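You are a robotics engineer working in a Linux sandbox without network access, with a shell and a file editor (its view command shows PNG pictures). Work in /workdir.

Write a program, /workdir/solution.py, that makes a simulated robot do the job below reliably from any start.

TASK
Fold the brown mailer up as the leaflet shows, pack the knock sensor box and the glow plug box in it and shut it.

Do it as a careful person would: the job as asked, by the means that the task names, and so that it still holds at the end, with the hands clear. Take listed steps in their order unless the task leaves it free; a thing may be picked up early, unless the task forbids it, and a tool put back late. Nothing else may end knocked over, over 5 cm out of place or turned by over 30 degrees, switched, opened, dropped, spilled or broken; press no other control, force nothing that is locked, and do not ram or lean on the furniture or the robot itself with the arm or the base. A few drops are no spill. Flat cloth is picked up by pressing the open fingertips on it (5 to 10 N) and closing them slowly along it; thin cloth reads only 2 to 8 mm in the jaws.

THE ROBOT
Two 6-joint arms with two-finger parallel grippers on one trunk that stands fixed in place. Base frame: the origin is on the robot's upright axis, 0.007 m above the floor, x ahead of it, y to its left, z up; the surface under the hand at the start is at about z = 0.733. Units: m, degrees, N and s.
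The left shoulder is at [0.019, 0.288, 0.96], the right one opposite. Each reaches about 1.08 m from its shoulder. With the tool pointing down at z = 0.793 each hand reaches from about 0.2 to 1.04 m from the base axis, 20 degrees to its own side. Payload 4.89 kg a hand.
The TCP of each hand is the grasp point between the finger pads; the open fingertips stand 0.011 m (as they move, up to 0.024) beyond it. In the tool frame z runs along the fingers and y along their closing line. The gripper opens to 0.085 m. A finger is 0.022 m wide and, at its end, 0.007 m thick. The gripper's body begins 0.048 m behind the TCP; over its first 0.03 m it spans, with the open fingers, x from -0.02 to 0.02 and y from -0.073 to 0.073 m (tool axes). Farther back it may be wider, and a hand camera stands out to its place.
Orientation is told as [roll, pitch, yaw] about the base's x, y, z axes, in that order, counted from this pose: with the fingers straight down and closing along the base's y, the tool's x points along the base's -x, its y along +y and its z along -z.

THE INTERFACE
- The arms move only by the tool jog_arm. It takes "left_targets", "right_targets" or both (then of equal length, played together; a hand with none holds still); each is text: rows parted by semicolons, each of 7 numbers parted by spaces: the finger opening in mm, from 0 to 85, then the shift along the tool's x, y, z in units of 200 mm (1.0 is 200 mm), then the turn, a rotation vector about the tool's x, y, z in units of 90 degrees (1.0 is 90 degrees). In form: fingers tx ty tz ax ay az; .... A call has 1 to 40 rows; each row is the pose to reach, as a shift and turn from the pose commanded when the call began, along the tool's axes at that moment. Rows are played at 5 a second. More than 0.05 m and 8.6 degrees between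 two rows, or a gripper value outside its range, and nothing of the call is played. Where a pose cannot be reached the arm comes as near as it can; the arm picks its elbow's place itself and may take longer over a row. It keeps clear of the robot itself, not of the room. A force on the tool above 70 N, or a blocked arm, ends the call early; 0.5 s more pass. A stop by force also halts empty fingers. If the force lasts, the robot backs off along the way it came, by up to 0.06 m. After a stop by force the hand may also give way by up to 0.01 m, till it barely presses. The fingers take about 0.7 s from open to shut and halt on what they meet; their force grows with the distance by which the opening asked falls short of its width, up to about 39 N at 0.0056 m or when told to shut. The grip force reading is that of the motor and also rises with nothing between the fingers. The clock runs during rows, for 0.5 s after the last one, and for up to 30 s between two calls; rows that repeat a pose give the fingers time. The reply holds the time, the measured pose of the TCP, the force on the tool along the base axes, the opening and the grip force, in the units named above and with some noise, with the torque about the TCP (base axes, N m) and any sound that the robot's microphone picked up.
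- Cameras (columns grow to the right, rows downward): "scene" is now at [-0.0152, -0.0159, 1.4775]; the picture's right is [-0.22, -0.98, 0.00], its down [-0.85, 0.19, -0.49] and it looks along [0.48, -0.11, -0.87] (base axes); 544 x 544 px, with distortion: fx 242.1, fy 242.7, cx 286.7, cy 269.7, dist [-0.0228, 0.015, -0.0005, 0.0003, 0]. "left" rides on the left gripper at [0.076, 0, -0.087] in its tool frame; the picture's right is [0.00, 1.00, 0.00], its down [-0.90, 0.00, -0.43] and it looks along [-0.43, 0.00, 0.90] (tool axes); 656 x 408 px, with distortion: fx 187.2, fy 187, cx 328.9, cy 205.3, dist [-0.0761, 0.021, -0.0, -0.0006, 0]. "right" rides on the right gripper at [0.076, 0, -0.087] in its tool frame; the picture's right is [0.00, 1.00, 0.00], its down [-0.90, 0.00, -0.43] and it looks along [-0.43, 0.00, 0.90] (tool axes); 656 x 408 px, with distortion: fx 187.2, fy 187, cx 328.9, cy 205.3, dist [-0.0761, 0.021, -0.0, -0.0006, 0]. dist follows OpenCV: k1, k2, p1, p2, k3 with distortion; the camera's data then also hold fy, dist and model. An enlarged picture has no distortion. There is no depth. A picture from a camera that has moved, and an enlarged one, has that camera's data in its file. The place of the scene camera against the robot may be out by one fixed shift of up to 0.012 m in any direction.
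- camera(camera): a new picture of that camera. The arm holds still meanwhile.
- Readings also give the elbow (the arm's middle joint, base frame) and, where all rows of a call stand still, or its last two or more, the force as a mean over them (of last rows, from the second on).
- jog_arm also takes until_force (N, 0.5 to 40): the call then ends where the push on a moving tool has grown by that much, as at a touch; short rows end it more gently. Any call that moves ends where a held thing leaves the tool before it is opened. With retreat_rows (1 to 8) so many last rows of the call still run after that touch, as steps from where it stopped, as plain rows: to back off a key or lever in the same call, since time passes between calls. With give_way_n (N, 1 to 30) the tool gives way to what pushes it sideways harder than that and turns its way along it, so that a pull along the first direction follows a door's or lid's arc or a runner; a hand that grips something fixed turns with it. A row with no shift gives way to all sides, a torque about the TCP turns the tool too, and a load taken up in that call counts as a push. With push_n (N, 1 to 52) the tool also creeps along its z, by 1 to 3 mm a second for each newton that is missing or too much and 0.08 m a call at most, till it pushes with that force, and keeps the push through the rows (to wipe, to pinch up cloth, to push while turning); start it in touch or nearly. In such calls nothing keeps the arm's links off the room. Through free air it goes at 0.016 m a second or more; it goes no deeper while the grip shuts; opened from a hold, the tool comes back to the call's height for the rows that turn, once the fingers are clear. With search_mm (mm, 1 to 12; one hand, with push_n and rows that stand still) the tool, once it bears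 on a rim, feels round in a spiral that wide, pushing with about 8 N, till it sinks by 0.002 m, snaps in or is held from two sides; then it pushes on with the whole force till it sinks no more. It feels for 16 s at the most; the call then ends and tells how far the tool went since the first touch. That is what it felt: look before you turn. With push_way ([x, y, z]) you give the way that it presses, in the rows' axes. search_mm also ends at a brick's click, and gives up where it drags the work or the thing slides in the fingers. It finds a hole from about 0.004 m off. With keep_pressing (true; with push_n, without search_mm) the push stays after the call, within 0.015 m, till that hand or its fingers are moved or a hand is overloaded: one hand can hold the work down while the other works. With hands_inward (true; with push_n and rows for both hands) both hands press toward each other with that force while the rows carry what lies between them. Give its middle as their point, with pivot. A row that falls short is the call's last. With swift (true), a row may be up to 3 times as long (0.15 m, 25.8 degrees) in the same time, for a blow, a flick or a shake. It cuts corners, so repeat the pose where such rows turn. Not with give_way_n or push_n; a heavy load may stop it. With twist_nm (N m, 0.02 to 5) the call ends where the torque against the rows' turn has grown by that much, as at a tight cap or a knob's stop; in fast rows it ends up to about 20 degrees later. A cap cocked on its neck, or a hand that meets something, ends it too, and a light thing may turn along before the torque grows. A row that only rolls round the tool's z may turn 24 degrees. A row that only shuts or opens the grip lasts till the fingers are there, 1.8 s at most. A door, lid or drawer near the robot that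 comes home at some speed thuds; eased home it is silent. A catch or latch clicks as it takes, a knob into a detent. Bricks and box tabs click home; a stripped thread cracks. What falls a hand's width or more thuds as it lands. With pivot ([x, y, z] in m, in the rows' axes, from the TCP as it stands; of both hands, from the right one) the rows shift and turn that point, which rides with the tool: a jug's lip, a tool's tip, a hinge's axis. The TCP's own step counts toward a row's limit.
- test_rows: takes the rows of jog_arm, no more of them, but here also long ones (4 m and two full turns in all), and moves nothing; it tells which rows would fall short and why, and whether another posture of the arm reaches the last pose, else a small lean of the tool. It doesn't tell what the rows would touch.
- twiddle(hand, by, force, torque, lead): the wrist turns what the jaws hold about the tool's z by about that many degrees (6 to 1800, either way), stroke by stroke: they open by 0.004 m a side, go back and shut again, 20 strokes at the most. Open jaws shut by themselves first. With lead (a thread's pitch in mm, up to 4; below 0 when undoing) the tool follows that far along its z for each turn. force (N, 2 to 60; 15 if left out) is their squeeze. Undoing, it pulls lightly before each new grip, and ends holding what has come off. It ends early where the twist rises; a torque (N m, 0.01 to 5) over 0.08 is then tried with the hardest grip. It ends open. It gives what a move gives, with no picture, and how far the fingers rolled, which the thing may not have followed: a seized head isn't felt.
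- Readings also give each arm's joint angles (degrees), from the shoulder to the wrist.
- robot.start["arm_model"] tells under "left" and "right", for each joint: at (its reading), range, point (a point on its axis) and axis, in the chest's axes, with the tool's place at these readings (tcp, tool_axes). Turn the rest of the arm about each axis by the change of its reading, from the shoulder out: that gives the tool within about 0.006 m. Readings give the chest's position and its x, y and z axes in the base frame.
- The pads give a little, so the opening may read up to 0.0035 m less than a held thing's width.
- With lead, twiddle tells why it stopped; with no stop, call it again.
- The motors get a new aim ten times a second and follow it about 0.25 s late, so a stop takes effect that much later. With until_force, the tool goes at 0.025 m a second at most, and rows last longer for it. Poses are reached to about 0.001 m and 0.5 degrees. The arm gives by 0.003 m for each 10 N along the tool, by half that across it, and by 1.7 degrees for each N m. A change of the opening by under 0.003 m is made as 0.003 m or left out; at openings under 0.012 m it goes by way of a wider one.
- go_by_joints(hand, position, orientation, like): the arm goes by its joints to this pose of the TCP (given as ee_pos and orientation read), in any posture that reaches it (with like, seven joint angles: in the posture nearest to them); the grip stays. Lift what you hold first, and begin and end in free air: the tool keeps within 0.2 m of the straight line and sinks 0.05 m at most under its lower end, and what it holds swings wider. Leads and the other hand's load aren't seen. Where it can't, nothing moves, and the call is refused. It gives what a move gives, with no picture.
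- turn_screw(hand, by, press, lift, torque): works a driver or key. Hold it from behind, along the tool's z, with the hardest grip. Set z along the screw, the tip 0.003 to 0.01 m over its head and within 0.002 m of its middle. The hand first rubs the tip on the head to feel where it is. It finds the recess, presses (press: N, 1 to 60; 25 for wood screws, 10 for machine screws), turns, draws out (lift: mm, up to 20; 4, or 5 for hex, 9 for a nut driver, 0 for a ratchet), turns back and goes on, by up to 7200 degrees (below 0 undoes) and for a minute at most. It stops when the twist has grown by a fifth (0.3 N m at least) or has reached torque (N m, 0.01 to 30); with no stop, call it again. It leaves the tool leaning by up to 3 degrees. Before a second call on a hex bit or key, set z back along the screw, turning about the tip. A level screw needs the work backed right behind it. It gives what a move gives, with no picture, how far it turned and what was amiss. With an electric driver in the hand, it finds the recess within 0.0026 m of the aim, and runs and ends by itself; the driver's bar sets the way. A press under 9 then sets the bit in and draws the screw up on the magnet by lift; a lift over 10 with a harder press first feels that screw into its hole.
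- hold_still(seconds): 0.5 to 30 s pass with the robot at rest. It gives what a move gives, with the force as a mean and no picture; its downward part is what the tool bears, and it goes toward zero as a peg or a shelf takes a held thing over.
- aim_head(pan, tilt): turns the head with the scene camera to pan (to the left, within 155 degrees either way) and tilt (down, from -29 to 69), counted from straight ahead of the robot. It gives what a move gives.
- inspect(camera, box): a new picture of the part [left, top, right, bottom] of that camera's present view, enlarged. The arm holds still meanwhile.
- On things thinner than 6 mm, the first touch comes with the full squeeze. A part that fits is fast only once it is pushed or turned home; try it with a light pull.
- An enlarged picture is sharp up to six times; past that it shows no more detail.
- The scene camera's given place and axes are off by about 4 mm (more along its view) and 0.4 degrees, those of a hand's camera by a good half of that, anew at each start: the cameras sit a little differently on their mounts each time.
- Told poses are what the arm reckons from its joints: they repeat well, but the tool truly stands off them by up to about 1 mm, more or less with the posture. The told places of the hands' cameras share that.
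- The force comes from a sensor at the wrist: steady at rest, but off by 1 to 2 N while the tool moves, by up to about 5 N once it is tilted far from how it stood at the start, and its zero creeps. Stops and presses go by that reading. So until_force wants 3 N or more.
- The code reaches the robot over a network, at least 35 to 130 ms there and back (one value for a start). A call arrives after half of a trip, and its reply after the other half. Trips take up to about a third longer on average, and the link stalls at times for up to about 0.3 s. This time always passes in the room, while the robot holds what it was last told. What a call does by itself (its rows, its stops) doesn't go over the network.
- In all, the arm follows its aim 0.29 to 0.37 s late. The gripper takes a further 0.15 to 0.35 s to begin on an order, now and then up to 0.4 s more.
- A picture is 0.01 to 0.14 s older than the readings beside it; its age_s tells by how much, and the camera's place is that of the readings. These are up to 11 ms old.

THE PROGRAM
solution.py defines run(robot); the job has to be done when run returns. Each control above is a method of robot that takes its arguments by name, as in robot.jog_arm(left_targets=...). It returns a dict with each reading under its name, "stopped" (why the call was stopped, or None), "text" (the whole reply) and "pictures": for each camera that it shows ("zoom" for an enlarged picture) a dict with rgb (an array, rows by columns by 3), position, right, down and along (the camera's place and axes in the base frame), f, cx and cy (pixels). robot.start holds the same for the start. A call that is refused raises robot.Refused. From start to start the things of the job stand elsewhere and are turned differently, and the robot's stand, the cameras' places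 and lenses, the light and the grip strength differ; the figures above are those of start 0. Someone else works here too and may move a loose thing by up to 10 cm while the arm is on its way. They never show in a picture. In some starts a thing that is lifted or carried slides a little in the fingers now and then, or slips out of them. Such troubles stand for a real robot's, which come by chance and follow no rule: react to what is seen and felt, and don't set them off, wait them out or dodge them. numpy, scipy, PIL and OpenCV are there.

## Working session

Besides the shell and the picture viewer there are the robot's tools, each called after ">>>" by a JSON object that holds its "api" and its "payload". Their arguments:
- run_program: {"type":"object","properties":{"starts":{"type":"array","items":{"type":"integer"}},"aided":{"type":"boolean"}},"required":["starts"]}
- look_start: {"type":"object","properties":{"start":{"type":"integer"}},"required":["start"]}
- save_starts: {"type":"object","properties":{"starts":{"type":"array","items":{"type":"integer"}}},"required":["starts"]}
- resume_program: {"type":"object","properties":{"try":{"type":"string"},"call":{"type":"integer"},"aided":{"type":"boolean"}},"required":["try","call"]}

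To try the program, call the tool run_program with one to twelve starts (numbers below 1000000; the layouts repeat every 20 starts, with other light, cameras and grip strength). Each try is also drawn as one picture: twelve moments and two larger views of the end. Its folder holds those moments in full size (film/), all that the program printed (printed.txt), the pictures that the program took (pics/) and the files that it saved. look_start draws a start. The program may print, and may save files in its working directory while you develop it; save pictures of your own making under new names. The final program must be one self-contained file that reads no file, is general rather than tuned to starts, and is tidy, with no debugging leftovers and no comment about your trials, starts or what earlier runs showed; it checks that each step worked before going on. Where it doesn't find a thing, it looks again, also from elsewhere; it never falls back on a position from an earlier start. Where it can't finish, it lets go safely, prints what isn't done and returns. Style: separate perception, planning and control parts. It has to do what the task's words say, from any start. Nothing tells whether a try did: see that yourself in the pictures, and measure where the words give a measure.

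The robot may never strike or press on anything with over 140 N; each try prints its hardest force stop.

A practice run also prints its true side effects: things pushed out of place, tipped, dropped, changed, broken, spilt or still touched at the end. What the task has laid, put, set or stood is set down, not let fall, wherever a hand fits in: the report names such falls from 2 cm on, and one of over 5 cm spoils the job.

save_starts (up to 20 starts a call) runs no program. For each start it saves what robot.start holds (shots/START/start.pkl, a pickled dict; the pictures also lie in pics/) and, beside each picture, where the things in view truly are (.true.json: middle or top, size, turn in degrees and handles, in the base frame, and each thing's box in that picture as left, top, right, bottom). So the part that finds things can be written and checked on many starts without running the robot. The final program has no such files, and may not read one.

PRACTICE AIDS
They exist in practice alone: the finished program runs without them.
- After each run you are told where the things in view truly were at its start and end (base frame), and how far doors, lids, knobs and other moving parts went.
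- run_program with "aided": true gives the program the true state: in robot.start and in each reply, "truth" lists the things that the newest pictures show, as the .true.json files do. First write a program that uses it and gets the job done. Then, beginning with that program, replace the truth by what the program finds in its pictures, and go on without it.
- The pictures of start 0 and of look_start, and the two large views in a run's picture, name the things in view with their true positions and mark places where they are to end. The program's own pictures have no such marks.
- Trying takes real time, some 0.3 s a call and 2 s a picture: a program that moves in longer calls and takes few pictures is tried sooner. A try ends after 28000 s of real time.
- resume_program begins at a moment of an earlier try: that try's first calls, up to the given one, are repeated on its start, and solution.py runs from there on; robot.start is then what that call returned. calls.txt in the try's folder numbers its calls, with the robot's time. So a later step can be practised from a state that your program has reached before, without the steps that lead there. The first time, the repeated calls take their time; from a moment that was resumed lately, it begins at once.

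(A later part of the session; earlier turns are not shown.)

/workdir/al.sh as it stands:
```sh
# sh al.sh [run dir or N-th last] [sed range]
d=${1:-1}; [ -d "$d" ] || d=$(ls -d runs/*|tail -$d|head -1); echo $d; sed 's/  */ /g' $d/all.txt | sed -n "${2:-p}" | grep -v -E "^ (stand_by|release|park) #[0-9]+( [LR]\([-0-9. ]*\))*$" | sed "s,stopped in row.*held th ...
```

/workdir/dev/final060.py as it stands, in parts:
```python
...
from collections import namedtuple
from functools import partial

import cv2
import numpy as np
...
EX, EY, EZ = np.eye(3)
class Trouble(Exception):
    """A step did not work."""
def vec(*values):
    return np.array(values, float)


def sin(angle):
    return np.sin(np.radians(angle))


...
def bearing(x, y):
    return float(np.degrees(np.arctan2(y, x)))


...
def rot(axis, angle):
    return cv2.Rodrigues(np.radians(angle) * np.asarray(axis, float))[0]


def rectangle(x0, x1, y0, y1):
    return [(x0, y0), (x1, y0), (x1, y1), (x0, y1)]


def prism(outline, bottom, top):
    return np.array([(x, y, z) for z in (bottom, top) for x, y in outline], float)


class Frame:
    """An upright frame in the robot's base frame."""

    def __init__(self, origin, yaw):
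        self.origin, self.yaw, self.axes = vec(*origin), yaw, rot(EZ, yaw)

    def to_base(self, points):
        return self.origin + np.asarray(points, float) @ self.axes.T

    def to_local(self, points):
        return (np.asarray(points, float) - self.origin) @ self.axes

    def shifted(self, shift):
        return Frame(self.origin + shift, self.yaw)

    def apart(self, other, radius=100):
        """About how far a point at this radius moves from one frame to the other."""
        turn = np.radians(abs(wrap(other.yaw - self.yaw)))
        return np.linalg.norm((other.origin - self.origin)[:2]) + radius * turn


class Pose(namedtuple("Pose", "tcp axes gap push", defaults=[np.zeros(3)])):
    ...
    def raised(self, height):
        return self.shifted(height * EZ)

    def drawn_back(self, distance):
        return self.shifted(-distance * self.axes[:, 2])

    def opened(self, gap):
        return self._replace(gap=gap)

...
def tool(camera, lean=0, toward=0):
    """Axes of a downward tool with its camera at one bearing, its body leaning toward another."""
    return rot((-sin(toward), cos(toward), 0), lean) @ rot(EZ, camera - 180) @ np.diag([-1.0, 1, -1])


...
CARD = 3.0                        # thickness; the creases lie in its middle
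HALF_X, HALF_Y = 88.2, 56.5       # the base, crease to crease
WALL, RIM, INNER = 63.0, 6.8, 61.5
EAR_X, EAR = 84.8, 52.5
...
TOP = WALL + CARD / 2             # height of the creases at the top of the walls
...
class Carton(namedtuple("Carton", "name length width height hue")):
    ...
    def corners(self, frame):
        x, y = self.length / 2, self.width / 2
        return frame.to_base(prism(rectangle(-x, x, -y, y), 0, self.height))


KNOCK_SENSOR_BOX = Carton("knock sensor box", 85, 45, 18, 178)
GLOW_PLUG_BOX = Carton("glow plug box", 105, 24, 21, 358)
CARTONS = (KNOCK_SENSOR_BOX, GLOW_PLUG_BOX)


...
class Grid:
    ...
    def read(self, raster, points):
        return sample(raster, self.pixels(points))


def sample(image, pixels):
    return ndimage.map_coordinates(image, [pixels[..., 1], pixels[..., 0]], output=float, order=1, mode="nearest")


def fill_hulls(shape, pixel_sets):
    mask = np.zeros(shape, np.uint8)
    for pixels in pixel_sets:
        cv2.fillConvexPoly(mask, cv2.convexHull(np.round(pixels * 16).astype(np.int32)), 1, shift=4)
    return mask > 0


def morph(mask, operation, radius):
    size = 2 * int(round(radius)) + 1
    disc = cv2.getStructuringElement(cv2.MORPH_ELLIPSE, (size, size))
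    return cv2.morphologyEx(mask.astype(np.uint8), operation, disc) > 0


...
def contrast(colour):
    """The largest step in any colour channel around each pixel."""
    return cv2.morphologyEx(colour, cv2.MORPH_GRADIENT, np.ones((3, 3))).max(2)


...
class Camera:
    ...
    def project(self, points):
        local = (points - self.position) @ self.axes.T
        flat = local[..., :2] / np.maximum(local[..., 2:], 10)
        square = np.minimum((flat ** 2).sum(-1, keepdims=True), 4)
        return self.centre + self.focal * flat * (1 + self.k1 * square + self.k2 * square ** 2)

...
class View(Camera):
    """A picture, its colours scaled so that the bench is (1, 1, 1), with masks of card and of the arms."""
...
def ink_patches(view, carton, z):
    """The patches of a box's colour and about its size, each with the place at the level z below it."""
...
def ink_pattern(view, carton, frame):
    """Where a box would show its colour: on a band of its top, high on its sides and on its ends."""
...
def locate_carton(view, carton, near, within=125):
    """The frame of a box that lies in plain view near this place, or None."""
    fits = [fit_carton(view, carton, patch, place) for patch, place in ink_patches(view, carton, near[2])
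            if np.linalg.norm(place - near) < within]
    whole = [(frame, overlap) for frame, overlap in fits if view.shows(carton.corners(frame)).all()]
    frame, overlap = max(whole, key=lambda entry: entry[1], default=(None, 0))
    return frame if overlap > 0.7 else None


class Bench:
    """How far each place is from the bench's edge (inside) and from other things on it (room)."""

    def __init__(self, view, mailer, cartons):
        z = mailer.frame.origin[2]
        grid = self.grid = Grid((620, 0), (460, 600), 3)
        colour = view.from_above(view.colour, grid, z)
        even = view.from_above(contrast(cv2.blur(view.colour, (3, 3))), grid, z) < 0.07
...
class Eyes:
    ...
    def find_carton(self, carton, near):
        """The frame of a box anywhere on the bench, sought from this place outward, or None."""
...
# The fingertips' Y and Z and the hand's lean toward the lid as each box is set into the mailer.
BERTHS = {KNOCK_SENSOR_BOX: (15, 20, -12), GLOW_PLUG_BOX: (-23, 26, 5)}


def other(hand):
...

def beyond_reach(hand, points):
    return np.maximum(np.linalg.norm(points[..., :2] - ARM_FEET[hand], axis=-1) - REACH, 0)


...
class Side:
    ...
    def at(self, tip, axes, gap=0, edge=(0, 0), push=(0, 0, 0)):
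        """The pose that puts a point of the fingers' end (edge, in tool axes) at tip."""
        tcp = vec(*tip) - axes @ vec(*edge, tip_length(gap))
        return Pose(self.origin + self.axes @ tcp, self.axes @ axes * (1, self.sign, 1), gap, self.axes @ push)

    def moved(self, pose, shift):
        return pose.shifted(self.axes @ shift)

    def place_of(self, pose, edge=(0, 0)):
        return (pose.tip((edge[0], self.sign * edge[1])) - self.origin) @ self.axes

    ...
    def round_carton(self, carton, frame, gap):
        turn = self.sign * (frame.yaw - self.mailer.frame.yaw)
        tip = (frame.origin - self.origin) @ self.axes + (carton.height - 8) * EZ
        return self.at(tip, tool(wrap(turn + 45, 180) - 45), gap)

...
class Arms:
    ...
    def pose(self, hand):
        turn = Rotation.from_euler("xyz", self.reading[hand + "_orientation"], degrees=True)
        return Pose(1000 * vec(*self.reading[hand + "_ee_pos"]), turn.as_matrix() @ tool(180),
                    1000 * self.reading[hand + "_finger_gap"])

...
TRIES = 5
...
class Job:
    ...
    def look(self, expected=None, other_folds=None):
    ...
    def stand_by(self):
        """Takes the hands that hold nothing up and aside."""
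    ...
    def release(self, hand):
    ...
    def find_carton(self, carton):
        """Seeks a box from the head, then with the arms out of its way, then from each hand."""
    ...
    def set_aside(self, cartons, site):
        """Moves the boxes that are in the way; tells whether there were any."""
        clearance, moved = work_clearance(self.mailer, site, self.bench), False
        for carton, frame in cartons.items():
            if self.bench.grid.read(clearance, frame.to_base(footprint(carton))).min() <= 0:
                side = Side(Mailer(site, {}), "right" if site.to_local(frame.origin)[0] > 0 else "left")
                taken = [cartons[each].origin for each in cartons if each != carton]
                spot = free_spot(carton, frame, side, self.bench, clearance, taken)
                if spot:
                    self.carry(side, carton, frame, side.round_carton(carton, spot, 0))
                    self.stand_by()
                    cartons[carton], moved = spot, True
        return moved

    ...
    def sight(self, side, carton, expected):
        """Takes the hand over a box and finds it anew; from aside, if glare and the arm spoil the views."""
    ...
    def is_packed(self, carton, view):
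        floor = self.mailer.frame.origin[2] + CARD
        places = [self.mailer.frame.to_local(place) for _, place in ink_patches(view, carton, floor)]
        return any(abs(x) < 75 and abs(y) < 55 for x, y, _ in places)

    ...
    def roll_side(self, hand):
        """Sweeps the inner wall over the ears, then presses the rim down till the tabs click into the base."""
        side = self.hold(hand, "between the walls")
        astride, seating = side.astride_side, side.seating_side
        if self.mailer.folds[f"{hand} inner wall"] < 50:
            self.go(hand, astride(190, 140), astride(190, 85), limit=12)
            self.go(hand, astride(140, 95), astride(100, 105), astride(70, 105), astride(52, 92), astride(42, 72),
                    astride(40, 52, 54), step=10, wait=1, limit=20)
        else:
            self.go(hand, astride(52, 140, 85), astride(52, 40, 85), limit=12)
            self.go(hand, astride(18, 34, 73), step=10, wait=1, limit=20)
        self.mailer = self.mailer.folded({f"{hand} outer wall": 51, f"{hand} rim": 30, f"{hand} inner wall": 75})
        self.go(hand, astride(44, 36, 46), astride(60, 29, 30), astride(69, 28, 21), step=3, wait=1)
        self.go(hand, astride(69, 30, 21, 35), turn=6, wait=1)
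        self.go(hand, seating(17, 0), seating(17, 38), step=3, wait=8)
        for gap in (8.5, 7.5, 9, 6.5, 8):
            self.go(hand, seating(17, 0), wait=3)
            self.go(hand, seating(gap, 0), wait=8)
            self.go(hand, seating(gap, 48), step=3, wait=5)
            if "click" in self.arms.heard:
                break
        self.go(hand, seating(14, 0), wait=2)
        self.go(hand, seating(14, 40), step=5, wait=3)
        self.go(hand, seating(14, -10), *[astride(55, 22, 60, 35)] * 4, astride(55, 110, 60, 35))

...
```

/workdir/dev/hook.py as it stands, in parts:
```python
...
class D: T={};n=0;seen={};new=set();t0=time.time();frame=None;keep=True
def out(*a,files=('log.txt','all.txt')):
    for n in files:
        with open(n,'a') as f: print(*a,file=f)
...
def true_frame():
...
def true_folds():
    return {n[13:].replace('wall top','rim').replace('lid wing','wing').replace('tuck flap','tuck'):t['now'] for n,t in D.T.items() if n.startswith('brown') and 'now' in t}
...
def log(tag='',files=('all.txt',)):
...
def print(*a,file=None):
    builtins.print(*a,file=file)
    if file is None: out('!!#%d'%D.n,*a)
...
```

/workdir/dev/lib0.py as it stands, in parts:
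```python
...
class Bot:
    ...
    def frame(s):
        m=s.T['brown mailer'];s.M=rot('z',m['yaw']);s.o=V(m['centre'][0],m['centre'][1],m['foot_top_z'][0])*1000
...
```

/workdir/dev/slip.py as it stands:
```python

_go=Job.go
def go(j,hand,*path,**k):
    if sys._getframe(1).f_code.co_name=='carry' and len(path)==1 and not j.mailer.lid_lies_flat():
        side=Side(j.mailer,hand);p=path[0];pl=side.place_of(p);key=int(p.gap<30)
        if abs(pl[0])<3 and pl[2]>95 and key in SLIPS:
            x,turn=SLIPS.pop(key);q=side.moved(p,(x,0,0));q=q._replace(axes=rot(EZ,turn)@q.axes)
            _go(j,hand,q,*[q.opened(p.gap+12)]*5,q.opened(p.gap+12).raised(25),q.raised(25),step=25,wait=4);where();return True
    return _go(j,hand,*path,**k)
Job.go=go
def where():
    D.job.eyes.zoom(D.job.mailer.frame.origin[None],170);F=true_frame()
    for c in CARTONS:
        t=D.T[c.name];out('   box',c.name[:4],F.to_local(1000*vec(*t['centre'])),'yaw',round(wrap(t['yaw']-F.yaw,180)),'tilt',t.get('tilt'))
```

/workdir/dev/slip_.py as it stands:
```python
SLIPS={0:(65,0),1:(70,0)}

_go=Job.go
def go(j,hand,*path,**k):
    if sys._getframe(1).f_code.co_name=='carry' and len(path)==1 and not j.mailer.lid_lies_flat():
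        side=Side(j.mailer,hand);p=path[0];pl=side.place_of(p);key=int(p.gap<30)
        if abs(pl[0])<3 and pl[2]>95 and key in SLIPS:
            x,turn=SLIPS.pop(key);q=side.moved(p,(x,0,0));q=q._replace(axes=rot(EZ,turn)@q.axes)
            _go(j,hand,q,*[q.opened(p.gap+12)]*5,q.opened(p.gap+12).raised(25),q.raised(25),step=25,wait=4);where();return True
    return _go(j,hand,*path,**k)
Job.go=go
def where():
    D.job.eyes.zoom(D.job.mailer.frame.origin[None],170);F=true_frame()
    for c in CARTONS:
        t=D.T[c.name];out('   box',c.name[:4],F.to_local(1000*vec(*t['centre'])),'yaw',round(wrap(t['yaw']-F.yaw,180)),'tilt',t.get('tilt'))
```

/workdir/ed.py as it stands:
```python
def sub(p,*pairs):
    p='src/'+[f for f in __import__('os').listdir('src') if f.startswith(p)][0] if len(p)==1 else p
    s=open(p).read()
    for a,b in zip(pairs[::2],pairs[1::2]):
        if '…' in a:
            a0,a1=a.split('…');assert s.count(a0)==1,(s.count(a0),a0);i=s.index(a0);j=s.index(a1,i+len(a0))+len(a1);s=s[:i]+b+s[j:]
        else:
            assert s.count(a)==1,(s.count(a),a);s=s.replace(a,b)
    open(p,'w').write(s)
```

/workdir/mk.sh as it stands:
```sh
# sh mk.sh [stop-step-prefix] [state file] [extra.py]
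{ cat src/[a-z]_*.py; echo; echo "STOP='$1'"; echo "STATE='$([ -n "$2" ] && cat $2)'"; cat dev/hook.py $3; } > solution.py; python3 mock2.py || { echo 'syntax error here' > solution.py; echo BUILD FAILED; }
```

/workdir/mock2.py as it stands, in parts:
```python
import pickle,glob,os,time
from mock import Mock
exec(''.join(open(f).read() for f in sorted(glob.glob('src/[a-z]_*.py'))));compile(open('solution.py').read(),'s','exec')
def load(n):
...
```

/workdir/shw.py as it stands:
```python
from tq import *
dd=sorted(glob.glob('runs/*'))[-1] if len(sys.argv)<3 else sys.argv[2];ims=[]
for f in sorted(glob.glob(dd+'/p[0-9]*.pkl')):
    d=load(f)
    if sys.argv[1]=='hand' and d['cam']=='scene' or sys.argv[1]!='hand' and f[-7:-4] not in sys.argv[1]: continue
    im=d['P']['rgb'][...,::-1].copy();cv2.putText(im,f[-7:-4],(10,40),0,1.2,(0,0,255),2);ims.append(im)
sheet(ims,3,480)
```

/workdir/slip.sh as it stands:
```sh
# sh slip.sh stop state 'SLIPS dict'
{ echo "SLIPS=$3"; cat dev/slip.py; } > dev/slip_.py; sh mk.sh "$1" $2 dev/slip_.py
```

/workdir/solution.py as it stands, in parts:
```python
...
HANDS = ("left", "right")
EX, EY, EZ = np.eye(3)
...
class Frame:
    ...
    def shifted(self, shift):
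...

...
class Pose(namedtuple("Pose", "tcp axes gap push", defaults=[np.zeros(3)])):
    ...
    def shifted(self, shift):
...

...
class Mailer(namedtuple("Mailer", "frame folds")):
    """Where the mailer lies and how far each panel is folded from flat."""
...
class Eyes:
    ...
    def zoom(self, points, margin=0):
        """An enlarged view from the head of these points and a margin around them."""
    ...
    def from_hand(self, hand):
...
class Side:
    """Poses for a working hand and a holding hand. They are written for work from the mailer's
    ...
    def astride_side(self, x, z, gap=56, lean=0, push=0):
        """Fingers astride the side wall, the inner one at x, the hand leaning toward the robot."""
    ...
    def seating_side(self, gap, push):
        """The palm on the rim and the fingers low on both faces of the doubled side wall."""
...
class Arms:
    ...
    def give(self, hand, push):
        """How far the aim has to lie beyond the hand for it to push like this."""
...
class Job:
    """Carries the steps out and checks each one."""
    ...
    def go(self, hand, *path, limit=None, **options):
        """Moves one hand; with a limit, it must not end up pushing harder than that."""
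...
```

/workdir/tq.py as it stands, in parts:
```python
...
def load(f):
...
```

View /workdir/v/a.png

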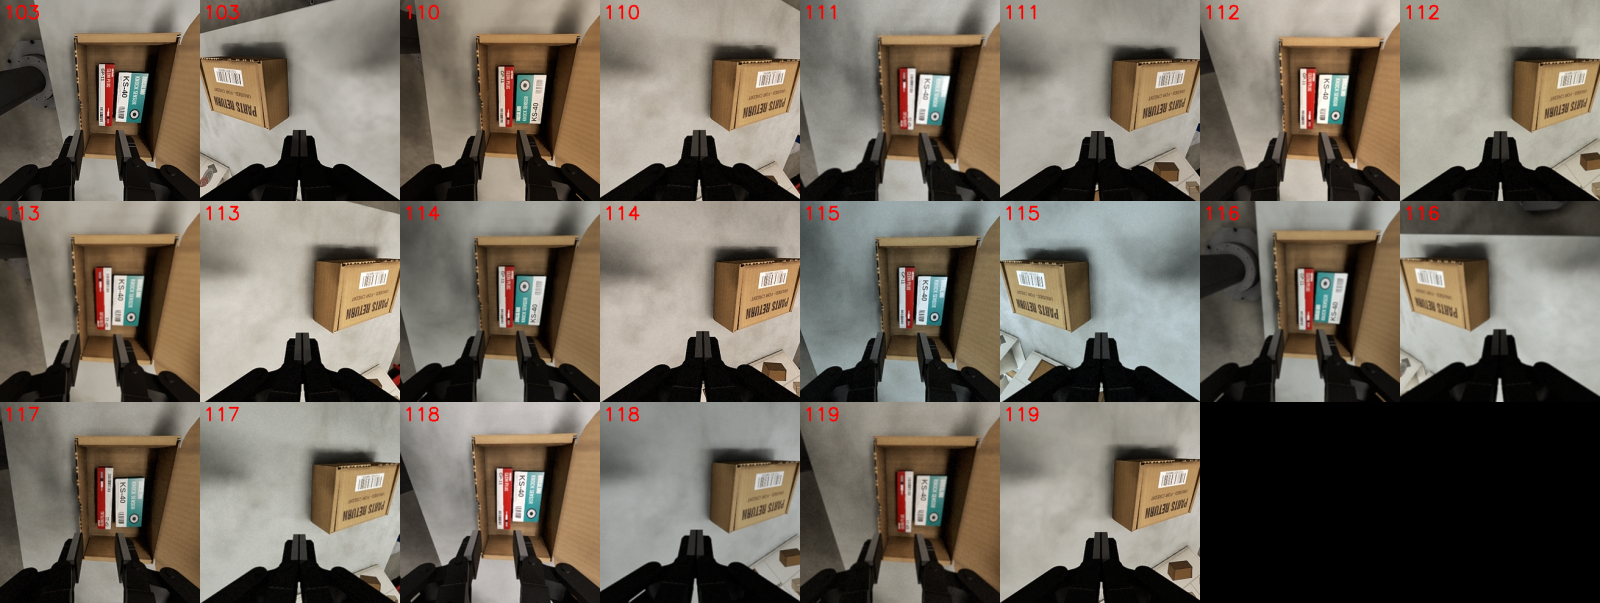

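```bash
cd /workdir && python3 - <<'E'
for r in ('060_start111','058_start103','060_start112'):
    L=[l.split() for l in open(f'runs/{r}/calls.txt')];L=[l for l in L if l[0].isdigit()]
    hs=[i for i,l in enumerate(L) if l[3]=='hold_still']
    gaps=[(b-a,a) for a,b in zip(hs,hs[1:]) if float(L[a][1])>440];a=max(gaps)[1]
    print(r,L[a][0],' '.join('%s%.1f'%(L[i][3][0],float(L[i][1])-float(L[i-1][1])) for i in range(a+1,a+30)))
E
sh al.sh runs/056_start71 '/^> roll the right/,/^> pack/p'; grep -h -B1 -A1 "passed its limit" runs/05[2-6]*/all.txt | cut -c1-170 | head -30
```

```text
060_start111 269 j2.2 j2.6 i0.1 i0.4 i0.3 j1.8 j6.0 j5.2 j0.9 j2.1 j4.5 j1.7 j0.9 j2.5 j2.2 j0.9 j1.3 j2.1 j1.1 j2.7 j2.5 j4.4 i0.0 i0.5 i0.4 i0.1 j2.1 i0.0 i0.2
runs/056_start71
> roll the right inner wall over
 roll_side #274 R(218 13 85.2)
 roll_side #275 R(67 14 53.0)F(0 -0 2) rbe=90 rfe=90 riw=100 row=90 rr=13
 roll_side #276 R(78 15 28.3)g22.8F(-2 -1 3) riw=136 rr=21
 >> #277 ['left
 roll_side #278 R(79 14 30.7)g21.7F(2 4 2) riw=133 rr=28
 roll_side #279 L(-37 -0 4.6)F(-7 3 47) R(81 12 15.0)g18.2F(-3 8 43) riw=126 rr=44
 roll_side #280 R(80 13 16.6)g17.9F(3 -1 8)
 roll_side #281 R(84 13 16.6)g10.3F(-0 -2 4) riw=121 rr=57
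 >> #282 ['heard: click, click', 'left
 roll_side #283 L(-37 -0 4.5)F(-9 -0 47) R(85 11 11.8)g9.9F(1 -0 4) riw=92 rr=88
 roll_side #284 R(82 13 14.6)g14.8F(3 0 -1)
 roll_side #285 R(82 12 11.2)g14.8F(-2 6 36) riw=88 rr=92
 roll_side #286 R(85 13 109.0)
 look #290 q0.71 (0.1 -0.0 -0.1|-0.3) fw 95/89
#273 roll right inner wall over t566 =90,91,88 q0.71 (0.1 -0.0 -0.1|-0.3) fw 95/89
> pack the knock sensor box
  lift_edge #57 R(28 -131 0.1)F(-0 -10 1)
   >> #58 ['stopped in row 7 (left hand): the force on the tool passed its limit at 70 N (the readings are from ']
  lift_edge #58 L(-13 38 8.6)F(-3 0 4) R(26 -132 7.0) x=410
!!#58 Trying to lift the front wall: stopped in row 7 (left hand): the force on the tool passed its limit at 70 N (the readings are from after the stop); the commanded po
  let_go #59 R(25 -132 77.8)
--
  lift_edge #99 R(27 -131 0.3)F(-0 -11 0)
   >> #100 ['stopped in row 3 (left hand): the force on the tool passed its limit at 70 N (the readings are from ']
  lift_edge #100 L(-13 38 8.2)F(-2 1 4) R(25 -132 0.6) x=409
!!#100 Trying to lift the front wall: stopped in row 3 (left hand): the force on the tool passed its limit at 70 N (the readings are from after the stop); the commanded p
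  let_go #101 L(-42 55 68.3)F(-1 -0 -2)
--
  lift_edge #129 R(28 -131 1.1)F(1 -10 1)
   >> #130 ['stopped in row 10 (left hand): the force on the tool passed its limit at 70 N (the readings are from']
  lift_edge #130 L(-13 40 8.5)F(-2 0 2) R(29 -129 15.5)
!!#130 Trying to lift the front wall: stopped in row 10 (left hand): the force on the tool passed its limit at 70 N (the readings are from after the stop); the commanded 
  let_go #131 R(28 -129 86.3)Traceback (most recent call last):
  File "<stdin>", line 4, in <module>
ValueError: max() iterable argument is empty
```

```bash
cd /workdir && python3 - <<'E'
for r in ('060_start111','058_start103','060_start112'):
    L=[l.split() for l in open(f'runs/{r}/calls.txt')];L=[l for l in L if l[0].isdigit()]
    hs=[i for i,l in enumerate(L) if l[3]=='hold_still'];a=hs[10]
    print(r,L[a][0],' '.join('%s%.1f'%(L[i][3][0],float(L[i][1])-float(L[i-1][1])) for i in range(a+1,a+30)))
E
python3 - <<'E'
import re,glob,numpy as np,collections
R=collections.defaultdict(list)
for f in glob.glob('/workdir/runs/05[56]*/all.txt'):
    step=None;mx={}
    for l in open(f):
        if l.startswith('> '): step=l[2:].strip()
        for m in re.finditer(r'F\((\S+) (\S+) (\S+)\)',l):
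            mx[step]=max(mx.get(step,0),np.linalg.norm([float(x) for x in m.groups()]))
    for s,v in mx.items(): R[s].append(v)
for s,v in R.items(): print(s,np.percentile(v,[0,50,100]).round())
E
```

```text
060_start111 269 j2.2 j2.6 i0.1 i0.4 i0.3 j1.8 j6.0 j5.2 j0.9 j2.1 j4.5 j1.7 j0.9 j2.5 j2.2 j0.9 j1.3 j2.1 j1.1 j2.7 j2.5 j4.4 i0.0 i0.5 i0.4 i0.1 j2.1 i0.0 i0.2
058_start103 235 j2.3 j1.7 i0.1 j1.8 j5.2 j3.9 j2.3 j0.9 j4.7 j1.5 j3.0 j3.3 j1.3 j2.0 j1.1 j2.7 j2.5 j3.5 i0.1 i0.4 i0.3 i0.2 j2.6 i0.1 i0.1 j2.3 j1.4 j2.3 j1.1
060_start112 244 j2.4 j1.8 i0.1 j1.9 j5.4 j4.1 j2.2 j1.0 j4.6 j1.6 j2.5 j2.3 j0.9 j1.4 j2.2 j2.4 j2.0 i0.1 j2.5 j3.2 i0.1 i0.5 i0.2 j3.0 i0.1 i0.3 j1.5 j1.6 j2.3
find the bench's height [ 9. 13. 19.]
lay the blank square [ 2. 14. 16.]
lift the front wall [40. 43. 48.]
fold the front wall up [26. 30. 45.]
lift the tuck [44. 46. 48.]
lift the back wall [ 4. 44. 49.]
fold the back wall up [26. 36. 46.]
make room for the sides [12. 14. 16.]
fold the right front ear in [43. 45. 49.]
fold the left front ear in [42. 45. 49.]
fold the left back ear in [ 2.  2. 43.]
lift the left inner wall [ 6. 10. 48.]
lift the left outer wall [ 5.  8. 49.]
roll the left inner wall over [44. 48. 53.]
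lift the right inner wall [43. 46. 49.]
lift the right outer wall [ 5.  9. 47.]
roll the right inner wall over [46. 49. 53.]
pack the knock sensor box [2. 2. 3.]
fold the right wing in [22. 25. 26.]
fold the left wing in [22. 25. 28.]
fold the tuck [22. 25. 27.]
shut the lid [ 3.  4. 27.]
fold the right back ear in [ 2.  3. 44.]
pack the glow plug box [2. 2. 3.]
```

```bash
cd /workdir && cat > dev/z4.py <<'E'

def run(robot):
    j=Job(robot);j.mailer=Mailer(true_frame().shifted(-0.7*EZ),true_folds());s=Side(j.mailer,'right');A=j.arms
    p=s.seating_side(14,40);A.aim['right']=p.shifted(A.give('right',p.push))
    def show(t): D.seen.clear() if 0 else [D.seen.pop(h,0) for h in HANDS];log(t)
    show('start');out(A.reading['left_joint angles'],A.reading['right_joint angles'])
    try: j.go('right',s.seating_side(14,-10),*[s.astride_side(55,22,60,35)]*4)
    except Trouble as e: print(e)
    show('open');j.eyes.zoom(j.mailer.frame.origin[None],260);j.eyes.from_hand('right')
E
{ cat src/[a-z]_*.py; echo; echo "STOP='';STATE=''"; cat dev/hook.py dev/z4.py; } > solution.py; sed -n '286,290p' runs/060_start111/calls.txt
```

```text
286 545.0 s jog_arm
287 547.1 s jog_arm
288 548.2 s jog_arm
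289 550.9 s jog_arm
290 553.4 s jog_arm
```

>>> {"api": "resume_program", "payload": {"try": "060_start111", "call": 287, "aided": true}}

```text
start 111: the program ran to its end; ended at 549 s after 4 calls; force stops 0; side effects: return box is still touched; picture: runs/061_start111/film.png
truly, at the start (base frame, m): brown mailer middle [0.409, -0.062, 0.741], turned -123.0 degrees; knock sensor box middle [0.381, -0.402, 0.748], turned -179.0 degrees; brown mailer inside top [0.412, -0.064, 0.742], turned -123.0 degrees; glow plug box middle [0.637, 0.104, 0.75], turned 45.0 degrees; brown mailer left inner wall middle [0.512, 0.097, 0.741], turned to 0.0 degrees (shut 90.0, open 0.0); brown mailer left wall top middle [0.493, 0.068, 0.741], turned to 0.0 degrees (shut 90.0, open 0.0); brown mailer left outer wall middle [0.474, 0.039, 0.741], turned to -0.0 degrees (shut 90.0, open 0.0); brown mailer left back ear middle [0.541, -0.017, 0.741], turned to 0.0 degrees (shut 90.0, open 0.0); brown mailer right lid wing middle [0.501, -0.241, 0.741], turned to 0.0 degrees (shut 90.0, open 0.0); brown mailer left lid wing middle [0.61, -0.073, 0.741], turned to 0.0 degrees (shut 90.0, open 0.0); brown mailer left front ear middle [0.396, 0.078, 0.741], turned to -0.0 degrees (shut 90.0, open 0.0); brown mailer right back ear middle [0.422, -0.201, 0.741], turned to 0.0 degrees (shut 90.0, open 0.0); caliper pad middle [0.421, -0.56, 0.787], turned 84.0 degrees; leaflet middle [0.805, -0.05, 0.872], turned -92.0 degrees; brown mailer back wall middle [0.483, -0.11, 0.741], turned to -0.0 degrees (shut 90.0, open 0.0); caliper pad middle [0.357, -0.554, 0.787], turned -96.0 degrees
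truly, at the end (base frame, m): brown mailer middle [0.472, -0.043, 0.741], turned -91.0 degrees; knock sensor box middle [0.381, -0.402, 0.748], turned -179.0 degrees; brown mailer inside top [0.476, -0.043, 0.742], turned -91.0 degrees; glow plug box middle [0.626, 0.165, 0.75], turned 166.0 degrees; brown mailer right inner wall middle [0.471, -0.124, 0.773], turned to 88.9 degrees (shut 90.0, open 0.0); brown mailer right outer wall middle [0.471, -0.131, 0.772], turned to 89.6 degrees (shut 90.0, open 0.0); brown mailer right wall top middle [0.471, -0.128, 0.804], turned to 90.5 degrees (shut 90.0, open 0.0); brown mailer right back ear middle [0.503, -0.128, 0.771], turned to 89.5 degrees (shut 90.0, open 0.0); brown mailer right front ear middle [0.439, -0.128, 0.771], turned to 89.5 degrees (shut 90.0, open 0.0); brown mailer left inner wall middle [0.473, 0.039, 0.773], turned to 89.8 degrees (shut 90.0, open 0.0); brown mailer left outer wall middle [0.473, 0.046, 0.772], turned to 89.6 degrees (shut 90.0, open 0.0); brown mailer left front ear middle [0.441, 0.043, 0.771], turned to 89.5 degrees (shut 90.0, open 0.0); brown mailer left back ear middle [0.505, 0.042, 0.771], turned to 89.5 degrees (shut 90.0, open 0.0); brown mailer left wall top middle [0.473, 0.042, 0.804], turned to 89.5 degrees (shut 90.0, open 0.0); brown mailer front wall middle [0.415, -0.042, 0.772], turned to 89.3 degrees (shut 90.0, open 0.0); brown mailer back wall middle [0.529, -0.043, 0.772], turned to 89.2 degrees (shut 90.0, open 0.0)
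truly, parts that move: brown mailer left inner wall turns from 90 (shut) to 0 (open) degrees: 0 at the start, 0 to 133.4 on the way, 89.8 at the end; brown mailer left wall top turns from 90 (shut) to 0 (open) degrees: 0 at the start, -3 to 90.7 on the way, 89.5 at the end; brown mailer left outer wall turns from 90 (shut) to 0 (open) degrees: -0 at the start, -0 to 90.4 on the way, 89.6 at the end; brown mailer left back ear turns from 90 (shut) to 0 (open) degrees: 0 at the start, -78.8 to 148 on the way, 89.5 at the end; brown mailer right lid wing turns from 90 (shut) to 0 (open) degrees: 0 at the start, -2.4 to 2.7 on the way, -0.3 at the end; brown mailer left lid wing turns from 90 (shut) to 0 (open) degrees: 0 at the start, -0.1 to 0.7 on the way, 0.1 at the end; brown mailer left front ear turns from 90 (shut) to 0 (open) degrees: -0 at the start, -78.9 to 150.6 on the way, 89.5 at the end; brown mailer right back ear turns from 90 (shut) to 0 (open) degrees: 0 at the start, -78.8 to 146.8 on the way, 89.5 at the end
```

```bash
cd /workdir && sh al.sh 1; python3 shw.py 001,002,003,004
```

```text
runs/061_start111
start #1 L(-35 -3 4.8)F(-2 -2 48) R(83 12 12.0)g14.3F(-1 3 34) bw=89 fw=89 lbe=90 lfe=90 liw=90 low=90 lr=90 rbe=90 rfe=90 riw=89 row=90 rr=92 x=472 y=-43 yaw=-91
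[27.0, 31.6, 0.0, 117.2, 156.4, 76.9, -62.5] [27.9, 35.3, 0.0, 137.7, 204.2, 105.7, 24.1]
 run #2 R(84 13 22.0)F(-2 -3 -1)
open #2 L(-35 -3 4.8)F(-2 -3 49) R(84 13 22.0)F(-2 -3 -1)
```

View /workdir/v/a.png

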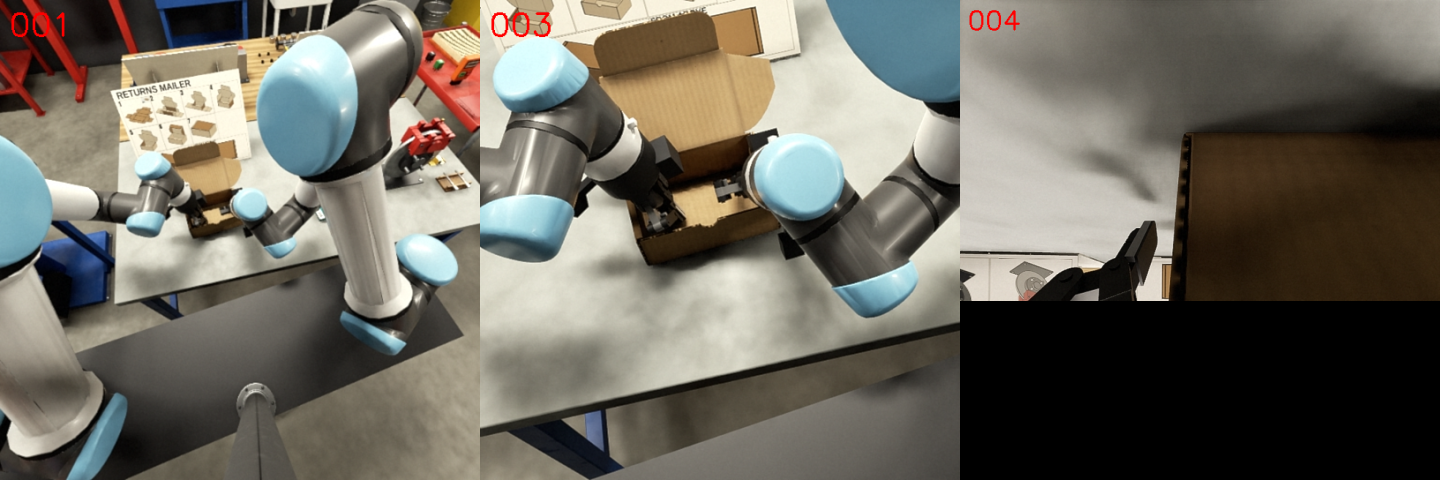

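```bash
cd /workdir && python3 - <<'E'
from ed import sub
sub('a','''    """An upright frame in the robot's base frame."""

    def __init__(self, origin, yaw):
        self.origin, self.yaw, self.axes = vec(*origin), yaw, rot(EZ, yaw)
''','''    """A frame in the robot's base frame; its X rises at the slope."""

    def __init__(self, origin, yaw, slope=0):
        self.origin, self.yaw, self.slope = vec(*origin), yaw, slope
        self.axes = rot(EZ, yaw) @ rot(EY, -slope)
''','from functools import partial\n','from functools import partial\nfrom itertools import product\n',
'''        return frame.to_base(prism(rectangle(-x, x, -y, y), 0, self.height))
''','''        return frame.to_base(prism(rectangle(-x, x, -y, y), 0, self.height))

    def propped(self, rim, yaw, slope):
        """The box's frame when one end is down and its underside leans on this point of the mailer's rim."""
        frame = Frame(rim, yaw, slope)
        return Frame(frame.to_base((np.sign(slope) * self.length / 2 - TOP / sin(slope), 0, 0)), yaw, slope)
''')
sub('b','''def fit_carton(view, carton, patch, near):…    return placed(best.x), -best.fun
''','''def ink_overlap(view, carton, patch, frame):
    pattern = ink_pattern(view, carton, frame)
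    return np.count_nonzero(pattern & patch) / np.count_nonzero(pattern | patch)


def right_way_round(view, carton, patch, frames):
    """Of these frames, the one that suits a patch of ink and the lettered white band beside it; and its overlap."""
    def merit(frame):
        x, y, z = 0.45 * carton.length, carton.width / 2, carton.height
        corners = frame.to_base(prism(rectangle(-x, x, -0.85 * y, -0.35 * y), z, z))
        white_band = fill_hulls(view.shape, [view.project(corners)])
        lettering = np.count_nonzero(white_band & (contrast(view.colour) > 0.1)) / max(white_band.sum(), 1)
        return ink_overlap(view, carton, patch, frame) + 0.3 * lettering

    best = max(frames, key=merit)
    return best, ink_overlap(view, carton, patch, best)


def fit_carton(view, carton, patch, near):
    """The frame (X along the box) of the lying box that best suits a patch of ink, and its overlap."""
    def placed(change):
        return Frame(near + (*change[:2], 0), change[2])

    def misfit(change):
        return -ink_overlap(view, carton, patch, placed(change))

    turn = min(range(0, 180, 10), key=lambda yaw: misfit((0, 0, yaw)) + misfit((0, 0, yaw + 180)))
    fits = [minimize(misfit, start, method="Nelder-Mead", options={
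        "initial_simplex": start + 6 * np.eye(4, 3), "xatol": 0.2, "fatol": 0.003})
        for start in (vec(0, 0, turn), vec(0, 0, turn + 180))]
    return right_way_round(view, carton, patch, [placed(fit.x) for fit in fits])


def fit_propped_carton(view, carton, patch, tray, wall):
    """The same for a box that leans on the left (wall -1) or right (wall 1) wall, from inside or outside."""
    def frames(way):
        for rising, y, slope in product((-1, 1), range(-54, 55, 3), range(42, 75, 8)):
            rim = tray.to_base((wall * EAR_X - 5 * rising, y, TOP + CARD / 2))
            yield carton.propped(rim, tray.yaw + bearing(way, 0), way * rising * slope)

    overlap = partial(ink_overlap, view, carton, patch)
    return right_way_round(view, carton, patch, [max(frames(way), key=overlap) for way in (-1, 1)])
''','''    return frame if overlap > 0.7 else None
''','''    return frame if overlap > 0.7 else None


def locate_propped_carton(view, carton, tray):
    """The frame of a box that leans on a side wall of the mailer, which has the frame tray, or None."""
    fits = [fit_propped_carton(view, carton, patch, tray, np.sign(tray.to_local(place)[0]))
            for patch, place in ink_patches(view, carton, tray.origin[2])]
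    frame, overlap = max(fits, key=lambda entry: entry[1], default=(None, 0))
    return frame if overlap > 0.5 else None
''')
sub('c','''    def in_berth(self, carton, gap):…*last]
''','''    def round_propped_carton(self, carton, frame):
        """Fingers round the upper part of a box that leans on a wall, and the way along X in which it rises."""
        upward = np.sign(frame.slope) * frame.axes[:, 0] @ self.axes
        tip = (frame.to_base((carton.height - 8) * EZ) - self.origin) @ self.axes + HIGH_GRIP * upward
        rising = np.sign(upward[0])
        return self.at(tip, tool(0, -35 * rising, 0), carton.width + 16), rising

    def in_berth(self, carton, gap, rising=0):
        y, z, lean = BERTHS[carton]
        return self.at((HIGH_GRIP * rising, y, z), rot(EY, 14 * rising) @ tool(0, lean, 90), gap)

    def carry_route(self, start, end):
        """Low over the bench, along a lane beside the mailer, and over its wall if the end lies inside.
        From the top of a wall it leads straight in."""
        def beside(pose, x, z):
            place = self.place_of(pose)
            return self.moved(pose, (x - place[0], 0, z - place[2]))

        if self.place_of(start)[2] > WALL / 2:
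            return [start.raised(75), end.raised(100), end.raised(25)]
        inside = self.place_of(end)[0] < HALF_X and abs(self.place_of(end)[1]) < HALF_Y
        last = [beside(end, 152, 100), beside(end, 0, 100), end.raised(25)] if inside else [end.raised(28)]
        return [start.raised(28), beside(start, 225, 42), beside(end, 225, 42), *last]
''','''GLOW_PLUG_BOX: (-23, 26, 5)}
''','''GLOW_PLUG_BOX: (-23, 26, 5)}
HIGH_GRIP = 22                              # a box that leans on a wall is gripped so far above its middle
''','''def beyond_reach(''','''def hand_beside(frame, point):
    """The hand on that side of a mailer where this point lies."""
    return "right" if frame.to_local(point)[0] > 0 else "left"


def beyond_reach(''')
sub('e','''"right" if site.to_local(frame.origin)[0] > 0 else "left")''','''hand_beside(site, frame.origin))''',
'''self.carry(side, carton, frame, side.round_carton(carton, spot, 0))''','''self.carry(side, carton, self.aim_grip(side, carton, frame), side.round_carton(carton, spot, 0))''',
'''    def pick(self, side, carton, frame):…        grip = self.pick(side, carton, frame)
''','''    def aim_grip(self, side, carton, frame):
        """Follows a lying box till the hand is over it; returns the pose that puts open fingers round it."""
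        self.stand_by()
        for _ in range(TRIES):
            expected, frame = frame, self.sight(side, carton, frame)
            if frame.apart(expected, 0) < 8:
                break
        return side.round_carton(carton, frame, carton.width + 25)

    def pick(self, hand, carton, grip):
        """Grips a box across its width; returns the pose of the shut grip."""
        self.go(hand, grip.drawn_back(100), grip.drawn_back(20))
        if self.go(hand, grip, step=5, until_force=8):
            raise Trouble(f"a finger came down on the {carton.name}")
        for width in (carton.width, carton.height):
            self.go(hand, grip.opened(width - 3), wait=5)
            if abs(self.arms.pose(hand).gap - width) < 2:
                return grip.opened(width - 3)
        raise Trouble(f"the {carton.name} is not between the fingers")

    def carry(self, side, carton, grip, goal):
        hand = side.worker
        grip = self.pick(hand, carton, grip)
''','''    def pack(self, carton):…side.in_berth(carton, 0))
''','''    def find_unpacked(self, carton):
        """The frame of a box that lies on the bench or leans on a wall; None if it lies in the mailer."""
        tray = self.mailer.frame
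        frame = self.eyes.find_carton(carton, tray.origin)
        if frame and abs(tray.to_local(frame.origin)).max() > HALF_X + carton.length:
            return frame
        frame = locate_propped_carton(self.eyes.zoom(tray.origin[None], 160), carton, tray)
        if frame:
            return frame
        side = Side(self.mailer, "right")
        self.go("right", side.moved(side.in_berth(carton, 85), (60, 0, 150)), wait=1)
        if self.is_packed(carton, self.eyes.from_hand("right")):
            return None
        self.stand_by()
        return self.find_carton(carton)

    def pack(self, carton):
        self.unpacked = [each for each in self.unpacked if each != carton]
        for hand in HANDS:
            self.release(hand)
        self.look()
        frame = self.find_unpacked(carton)
        if not frame:
            return
        side = Side(self.mailer, hand_beside(self.mailer.frame, frame.origin))
        if frame.slope:
            grip, rising = side.round_propped_carton(carton, frame)
        else:
            grip, rising = self.aim_grip(side, carton, frame), 0
        self.carry(side, carton, grip, side.in_berth(carton, 0, rising))
''','''        self.go(hand, seating(14, -10), *[astride''','''        self.go(hand, seating(14, -10), step=4)
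        self.go(hand, *[astride''')
E
cat > tc5.py <<'E'
from tq import *
import zlib,base64
for dd in sys.argv[1:]:
  off=pickle.loads(zlib.decompress(base64.b64decode(open(sorted(glob.glob(dd+'/state*'))[-1],'rb').read())))['off'];seen=set()
  for f in sorted(glob.glob(dd+'/p[0-9]*.pkl')):
    d=pickle.load(open(f,'rb'))
    if d['cam']!='scene' or not 700<d['P']['f']<1250: continue
    d=load(f);F=d['true'].frame.shifted(-.7*EZ);v=None
    if d['true'].folds.get('right rim',0)<70 or d['true'].folds.get('lid',0)>-30: continue
    for k,c in enumerate(CARTONS):
        t=d['T'][c.name];q=F.to_local(1000*vec(*t['centre']));key=(k,tuple(np.round(q/8)))
        if abs(q[:2]).max()>170 or key in seen: continue
        v=v or View(d['P'],d['sph'],off)
        if sample(morph(v.hidden,cv2.MORPH_DILATE,25),v.project(F.to_base(q[None])))[0]: continue
        seen.add(key);t0=time.time()
        for p,pl in ink_patches(v,c,F.origin[2]):
            fr,o=fit_propped_carton(v,c,p,F,np.sign(F.to_local(pl)[0]))
            print(f[5:],k,'true',q.round(),t.get('tilt'),'fit',F.to_local(fr.to_base((0,0,c.height/2))).round(),fr.slope,'%.2f flat %.2f %.1fs'%(o,fit_carton(v,c,p,pl)[1],time.time()-t0))
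E
python3 tc5.py runs/059_start83 runs/056_start8[0-4]
```

```text
(no output)
```

```bash
cd /workdir && python3 -c "
import pickle,glob
print([round(pickle.load(open(f,'rb'))['P']['f']) for f in sorted(glob.glob('runs/059_start83/p*.pkl'))])"; sed -i 's/700<d\[.P.\]\[.f.\]<1250/700<d["P"]["f"]<2100/' tc5.py; python3 tc5.py runs/059_start83 runs/056_start8[0-4]
```

```text
[296, 1281, 427, 1732, 231, 1732, 1283, 1281, 1281, 427, 1744, 231, 1281, 1281, 427, 1714, 231, 1732, 1283, 1281, 1281, 427, 1725, 1715, 1709, 231, 427, 1725, 1715, 1709, 427, 1725, 1715, 1709, 427, 1725, 1715, 1709, 231]
059_start83/p266.pkl 0 true [58. 16. 45.] 58 fit [54. 12. 42.] 58 0.56 flat 0.48 0.2s
059_start83/p288.pkl 1 true [-61. -26.  54.] 57 fit [-58. -27.  52.] -58 0.64 flat 0.56 0.2s
056_start80/p292.pkl 0 true [ 4. 17. 13.] 0 fit [34. 15. 37.] -42 0.29 flat 0.74 0.2s
056_start80/p313.pkl 1 true [  5. -22.  15.] 0 fit [ 40. -15.  44.] -42 0.17 flat 0.65 0.2s
056_start81/p264.pkl 0 true [-2. 15. 13.] 0 fit [-34.   3.  37.] -42 0.22 flat 0.67 0.2s
056_start81/p284.pkl 1 true [ -2. -25.  15.] 0 fit [-40. -21.  44.] 42 0.19 flat 0.68 0.2s
056_start82/p304.pkl 0 true [ 4. 18. 13.] 0 fit [34.  9. 37.] 42 0.18 flat 0.68 0.2s
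056_start82/p324.pkl 1 true [  2. -24.  15.] 0 fit [ 40. -36.  44.] 42 0.15 flat 0.56 0.2s
056_start83/p267.pkl 0 true [-2. 16. 13.] 0 fit [-34.   6.  37.] -42 0.21 flat 0.66 0.2s
056_start83/p287.pkl 1 true [ -4. -22.  15.] 0 fit [-40. -21.  44.] 42 0.18 flat 0.66 0.2s
056_start84/p252.pkl 0 true [ 2. 17. 13.] 0 fit [-34.   3.  37.] -42 0.20 flat 0.66 0.2s
056_start84/p287.pkl 1 true [ -1. -24.  15.] 0 fit [ 40. -27.  44.] -42 0.17 flat 0.38 0.2s
```

```bash
cd /workdir && python3 - <<'E'
from ed import sub
sub('b','''    fits = [fit_propped_carton(view…overlap > 0.5 else None
''','''    fits = []
    for patch, place in ink_patches(view, carton, tray.origin[2]):
        fits += [fit_carton(view, carton, patch, place),
                 fit_propped_carton(view, carton, patch, tray, np.sign(tray.to_local(place)[0]))]
    frame, overlap = max(fits, key=lambda entry: entry[1], default=(None, 0))
    return frame if overlap > 0.42 and frame.slope else None
''')
E
sh slip.sh "fold the right wing" runs/056_start83/state245 '{0:(65,0),1:(70,0)}'
```

```text
BUILD FAILEDTraceback (most recent call last):
  File "/workdir/mock2.py", line 21, in <module>
    Job.carry_out=c;run(m);print('mock',round(m.st['time_s']))
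                    ~~~^^^
  File "<string>", line 1668, in run
  File "/workdir/mock2.py", line 18, in c
    t=time.time();_c(j,s)
                  ~~^^^^^
  File "<string>", line 1141, in carry_out
  File "<string>", line 1298, in lay_square
  File "<string>", line 1314, in set_aside
  File "<string>", line 1374, in carry
  File "/workdir/mock2.py", line 15, in <lambda>
    Arms.press=lambda s,p:s.move({h:[q.raised(0)] for h,q in p.items()});Job.pick=lambda s,side,c,f:side.round_carton(c,f,c.width-3);Job.is_packed=lambda s,c,v:True
                                                                                                    ^^^^^^^^^^^^^^^^^
AttributeError: 'str' object has no attribute 'round_carton'
```

>>> {"api": "resume_program", "payload": {"try": "056_start83", "call": 245, "aided": true}}

```text
start 83: the program crashed; ended at 526 s after 0 calls; force stops 0; side effects: return box is still touched; picture: runs/062_start83/film.png
truly, at the start (base frame, m): brown mailer middle [0.533, 0.097, 0.744], turned -52.0 degrees; knock sensor box middle [0.542, -0.254, 0.751], turned -136.0 degrees; brown mailer inside top [0.536, 0.1, 0.745], turned -52.0 degrees; glow plug box middle [0.482, 0.349, 0.753], turned 38.0 degrees; brown mailer left lid wing middle [0.609, 0.284, 0.744], turned to 0.0 degrees (shut 90.0, open 0.0); brown mailer left back ear middle [0.534, 0.237, 0.744], turned to 0.0 degrees (shut 90.0, open 0.0); brown mailer left inner wall middle [0.417, 0.246, 0.744], turned to 0.0 degrees (shut 90.0, open 0.0); brown mailer left wall top middle [0.438, 0.219, 0.744], turned to 0.0 degrees (shut 90.0, open 0.0); brown mailer left outer wall middle [0.459, 0.192, 0.744], turned to -0.0 degrees (shut 90.0, open 0.0);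 brown mailer lid middle [0.67, 0.205, 0.744], turned to -0.0 degrees (shut 90.0, open 0.0); caliper pad middle [0.649, -0.373, 0.79], turned 93.0 degrees; caliper pad middle [0.585, -0.376, 0.79], turned -87.0 degrees; brown mailer back wall middle [0.602, 0.152, 0.744], turned to -0.0 degrees (shut 90.0, open 0.0); brown mailer tuck flap middle [0.736, 0.256, 0.744], turned to -0.0 degrees (shut 90.0, open 0.0); pad holder middle [0.617, -0.375, 0.754], turned -87.0 degrees; brown mailer right inner wall middle [0.649, -0.052, 0.744], turned to 0.0 degrees (shut 90.0, open 0.0)
truly, at the end (base frame, m): brown mailer middle [0.514, 0.098, 0.744], turned -88.0 degrees; knock sensor box middle [0.542, -0.254, 0.751], turned -136.0 degrees; brown mailer inside top [0.518, 0.099, 0.745], turned -88.0 degrees; glow plug box middle [0.468, 0.39, 0.753], turned 9.0 degrees; brown mailer left inner wall middle [0.511, 0.18, 0.776], turned to 88.5 degrees (shut 90.0, open 0.0); brown mailer left outer wall middle [0.511, 0.187, 0.776], turned to 89.6 degrees (shut 90.0, open 0.0); brown mailer left wall top middle [0.511, 0.184, 0.807], turned to 90.8 degrees (shut 90.0, open 0.0); brown mailer front wall middle [0.458, 0.096, 0.775], turned to 89.5 degrees (shut 90.0, open 0.0); brown mailer back wall middle [0.571, 0.101, 0.775], turned to 89.4 degrees (shut 90.0, open 0.0); brown mailer right inner wall middle [0.518, 0.017, 0.776], turned to 87.2 degrees (shut 90.0, open 0.0); brown mailer lid middle [0.606, 0.102, 0.85], turned to -38.2 degrees (shut 90.0, open 0.0); brown mailer right front ear middle [0.486, 0.012, 0.774], turned to 89.5 degrees (shut 90.0, open 0.0); brown mailer right outer wall middle [0.518, 0.01, 0.776], turned to 89.6 degrees (shut 90.0, open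 0.0); brown mailer right wall top middle [0.518, 0.013, 0.807], turned to 92.2 degrees (shut 90.0, open 0.0); brown mailer left lid wing middle [0.602, 0.202, 0.85], turned to 0.0 degrees (shut 90.0, open 0.0); brown mailer right lid wing middle [0.61, 0.002, 0.85], turned to -0.3 degrees (shut 90.0, open 0.0)
truly, parts that move: brown mailer left lid wing turns from 90 (shut) to 0 (open) degrees: 0 at the start, 0 to 0 on the way, 0 at the end; brown mailer left back ear turns from 90 (shut) to 0 (open) degrees: 0 at the start, 0 to 0 on the way, 0 at the end; brown mailer left inner wall turns from 90 (shut) to 0 (open) degrees: 0 at the start, 0 to 88.5 on the way, 88.5 at the end; brown mailer left wall top turns from 90 (shut) to 0 (open) degrees: 0 at the start, 0 to 90.8 on the way, 90.8 at the end; brown mailer left outer wall turns from 90 (shut) to 0 (open) degrees: -0 at the start, -0 to 89.6 on the way, 89.6 at the end; brown mailer lid turns from 90 (shut) to 0 (open) degrees: -0 at the start, -38.2 to -0 on the way, -38.2 at the end; brown mailer back wall turns from 90 (shut) to 0 (open) degrees: -0 at the start, -0 to 89.4 on the way, 89.4 at the end; brown mailer tuck flap turns from 90 (shut) to 0 (open) degrees: -0 at the start, -0 to -0 on the way, -0 at the end
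Traceback (most recent call last):
  File "solution.py", line 1
    syntax error here
           ^^^^^
SyntaxError: invalid syntax
```

```bash
cd /workdir && sh al.sh 1 | grep -v "look #\|carton #\|sight" | sed -n '/box knoc/,$p' | cut -c1-110
```

```text
sed: can't read runs/062_start83/all.txt: No such file or directory
```

```bash
cd /workdir && sed -i 's/Job.pick=lambda s,side,c,f:side.round_carton(c,f,c.width-3)/Job.aim_grip=lambda s,side,c,f:side.round_carton(c,f,c.width-3);Job.pick=lambda s,h,c,g:g/' mock2.py; grep -n "find_carton" mock2.py | cut -c1-400; sed -i 's/^\(.*\)Job.aim_grip=/\1Job.find_unpacked=lambda s,c:s.find_carton(c);Job.aim_grip=/' mock2.py; sh slip.sh "fold the right wing" runs/056_start83/state245 '{0:(65,0),1:(70,0)}'
```

```text
The mailer is folded, packed and shut.
mock 600
```

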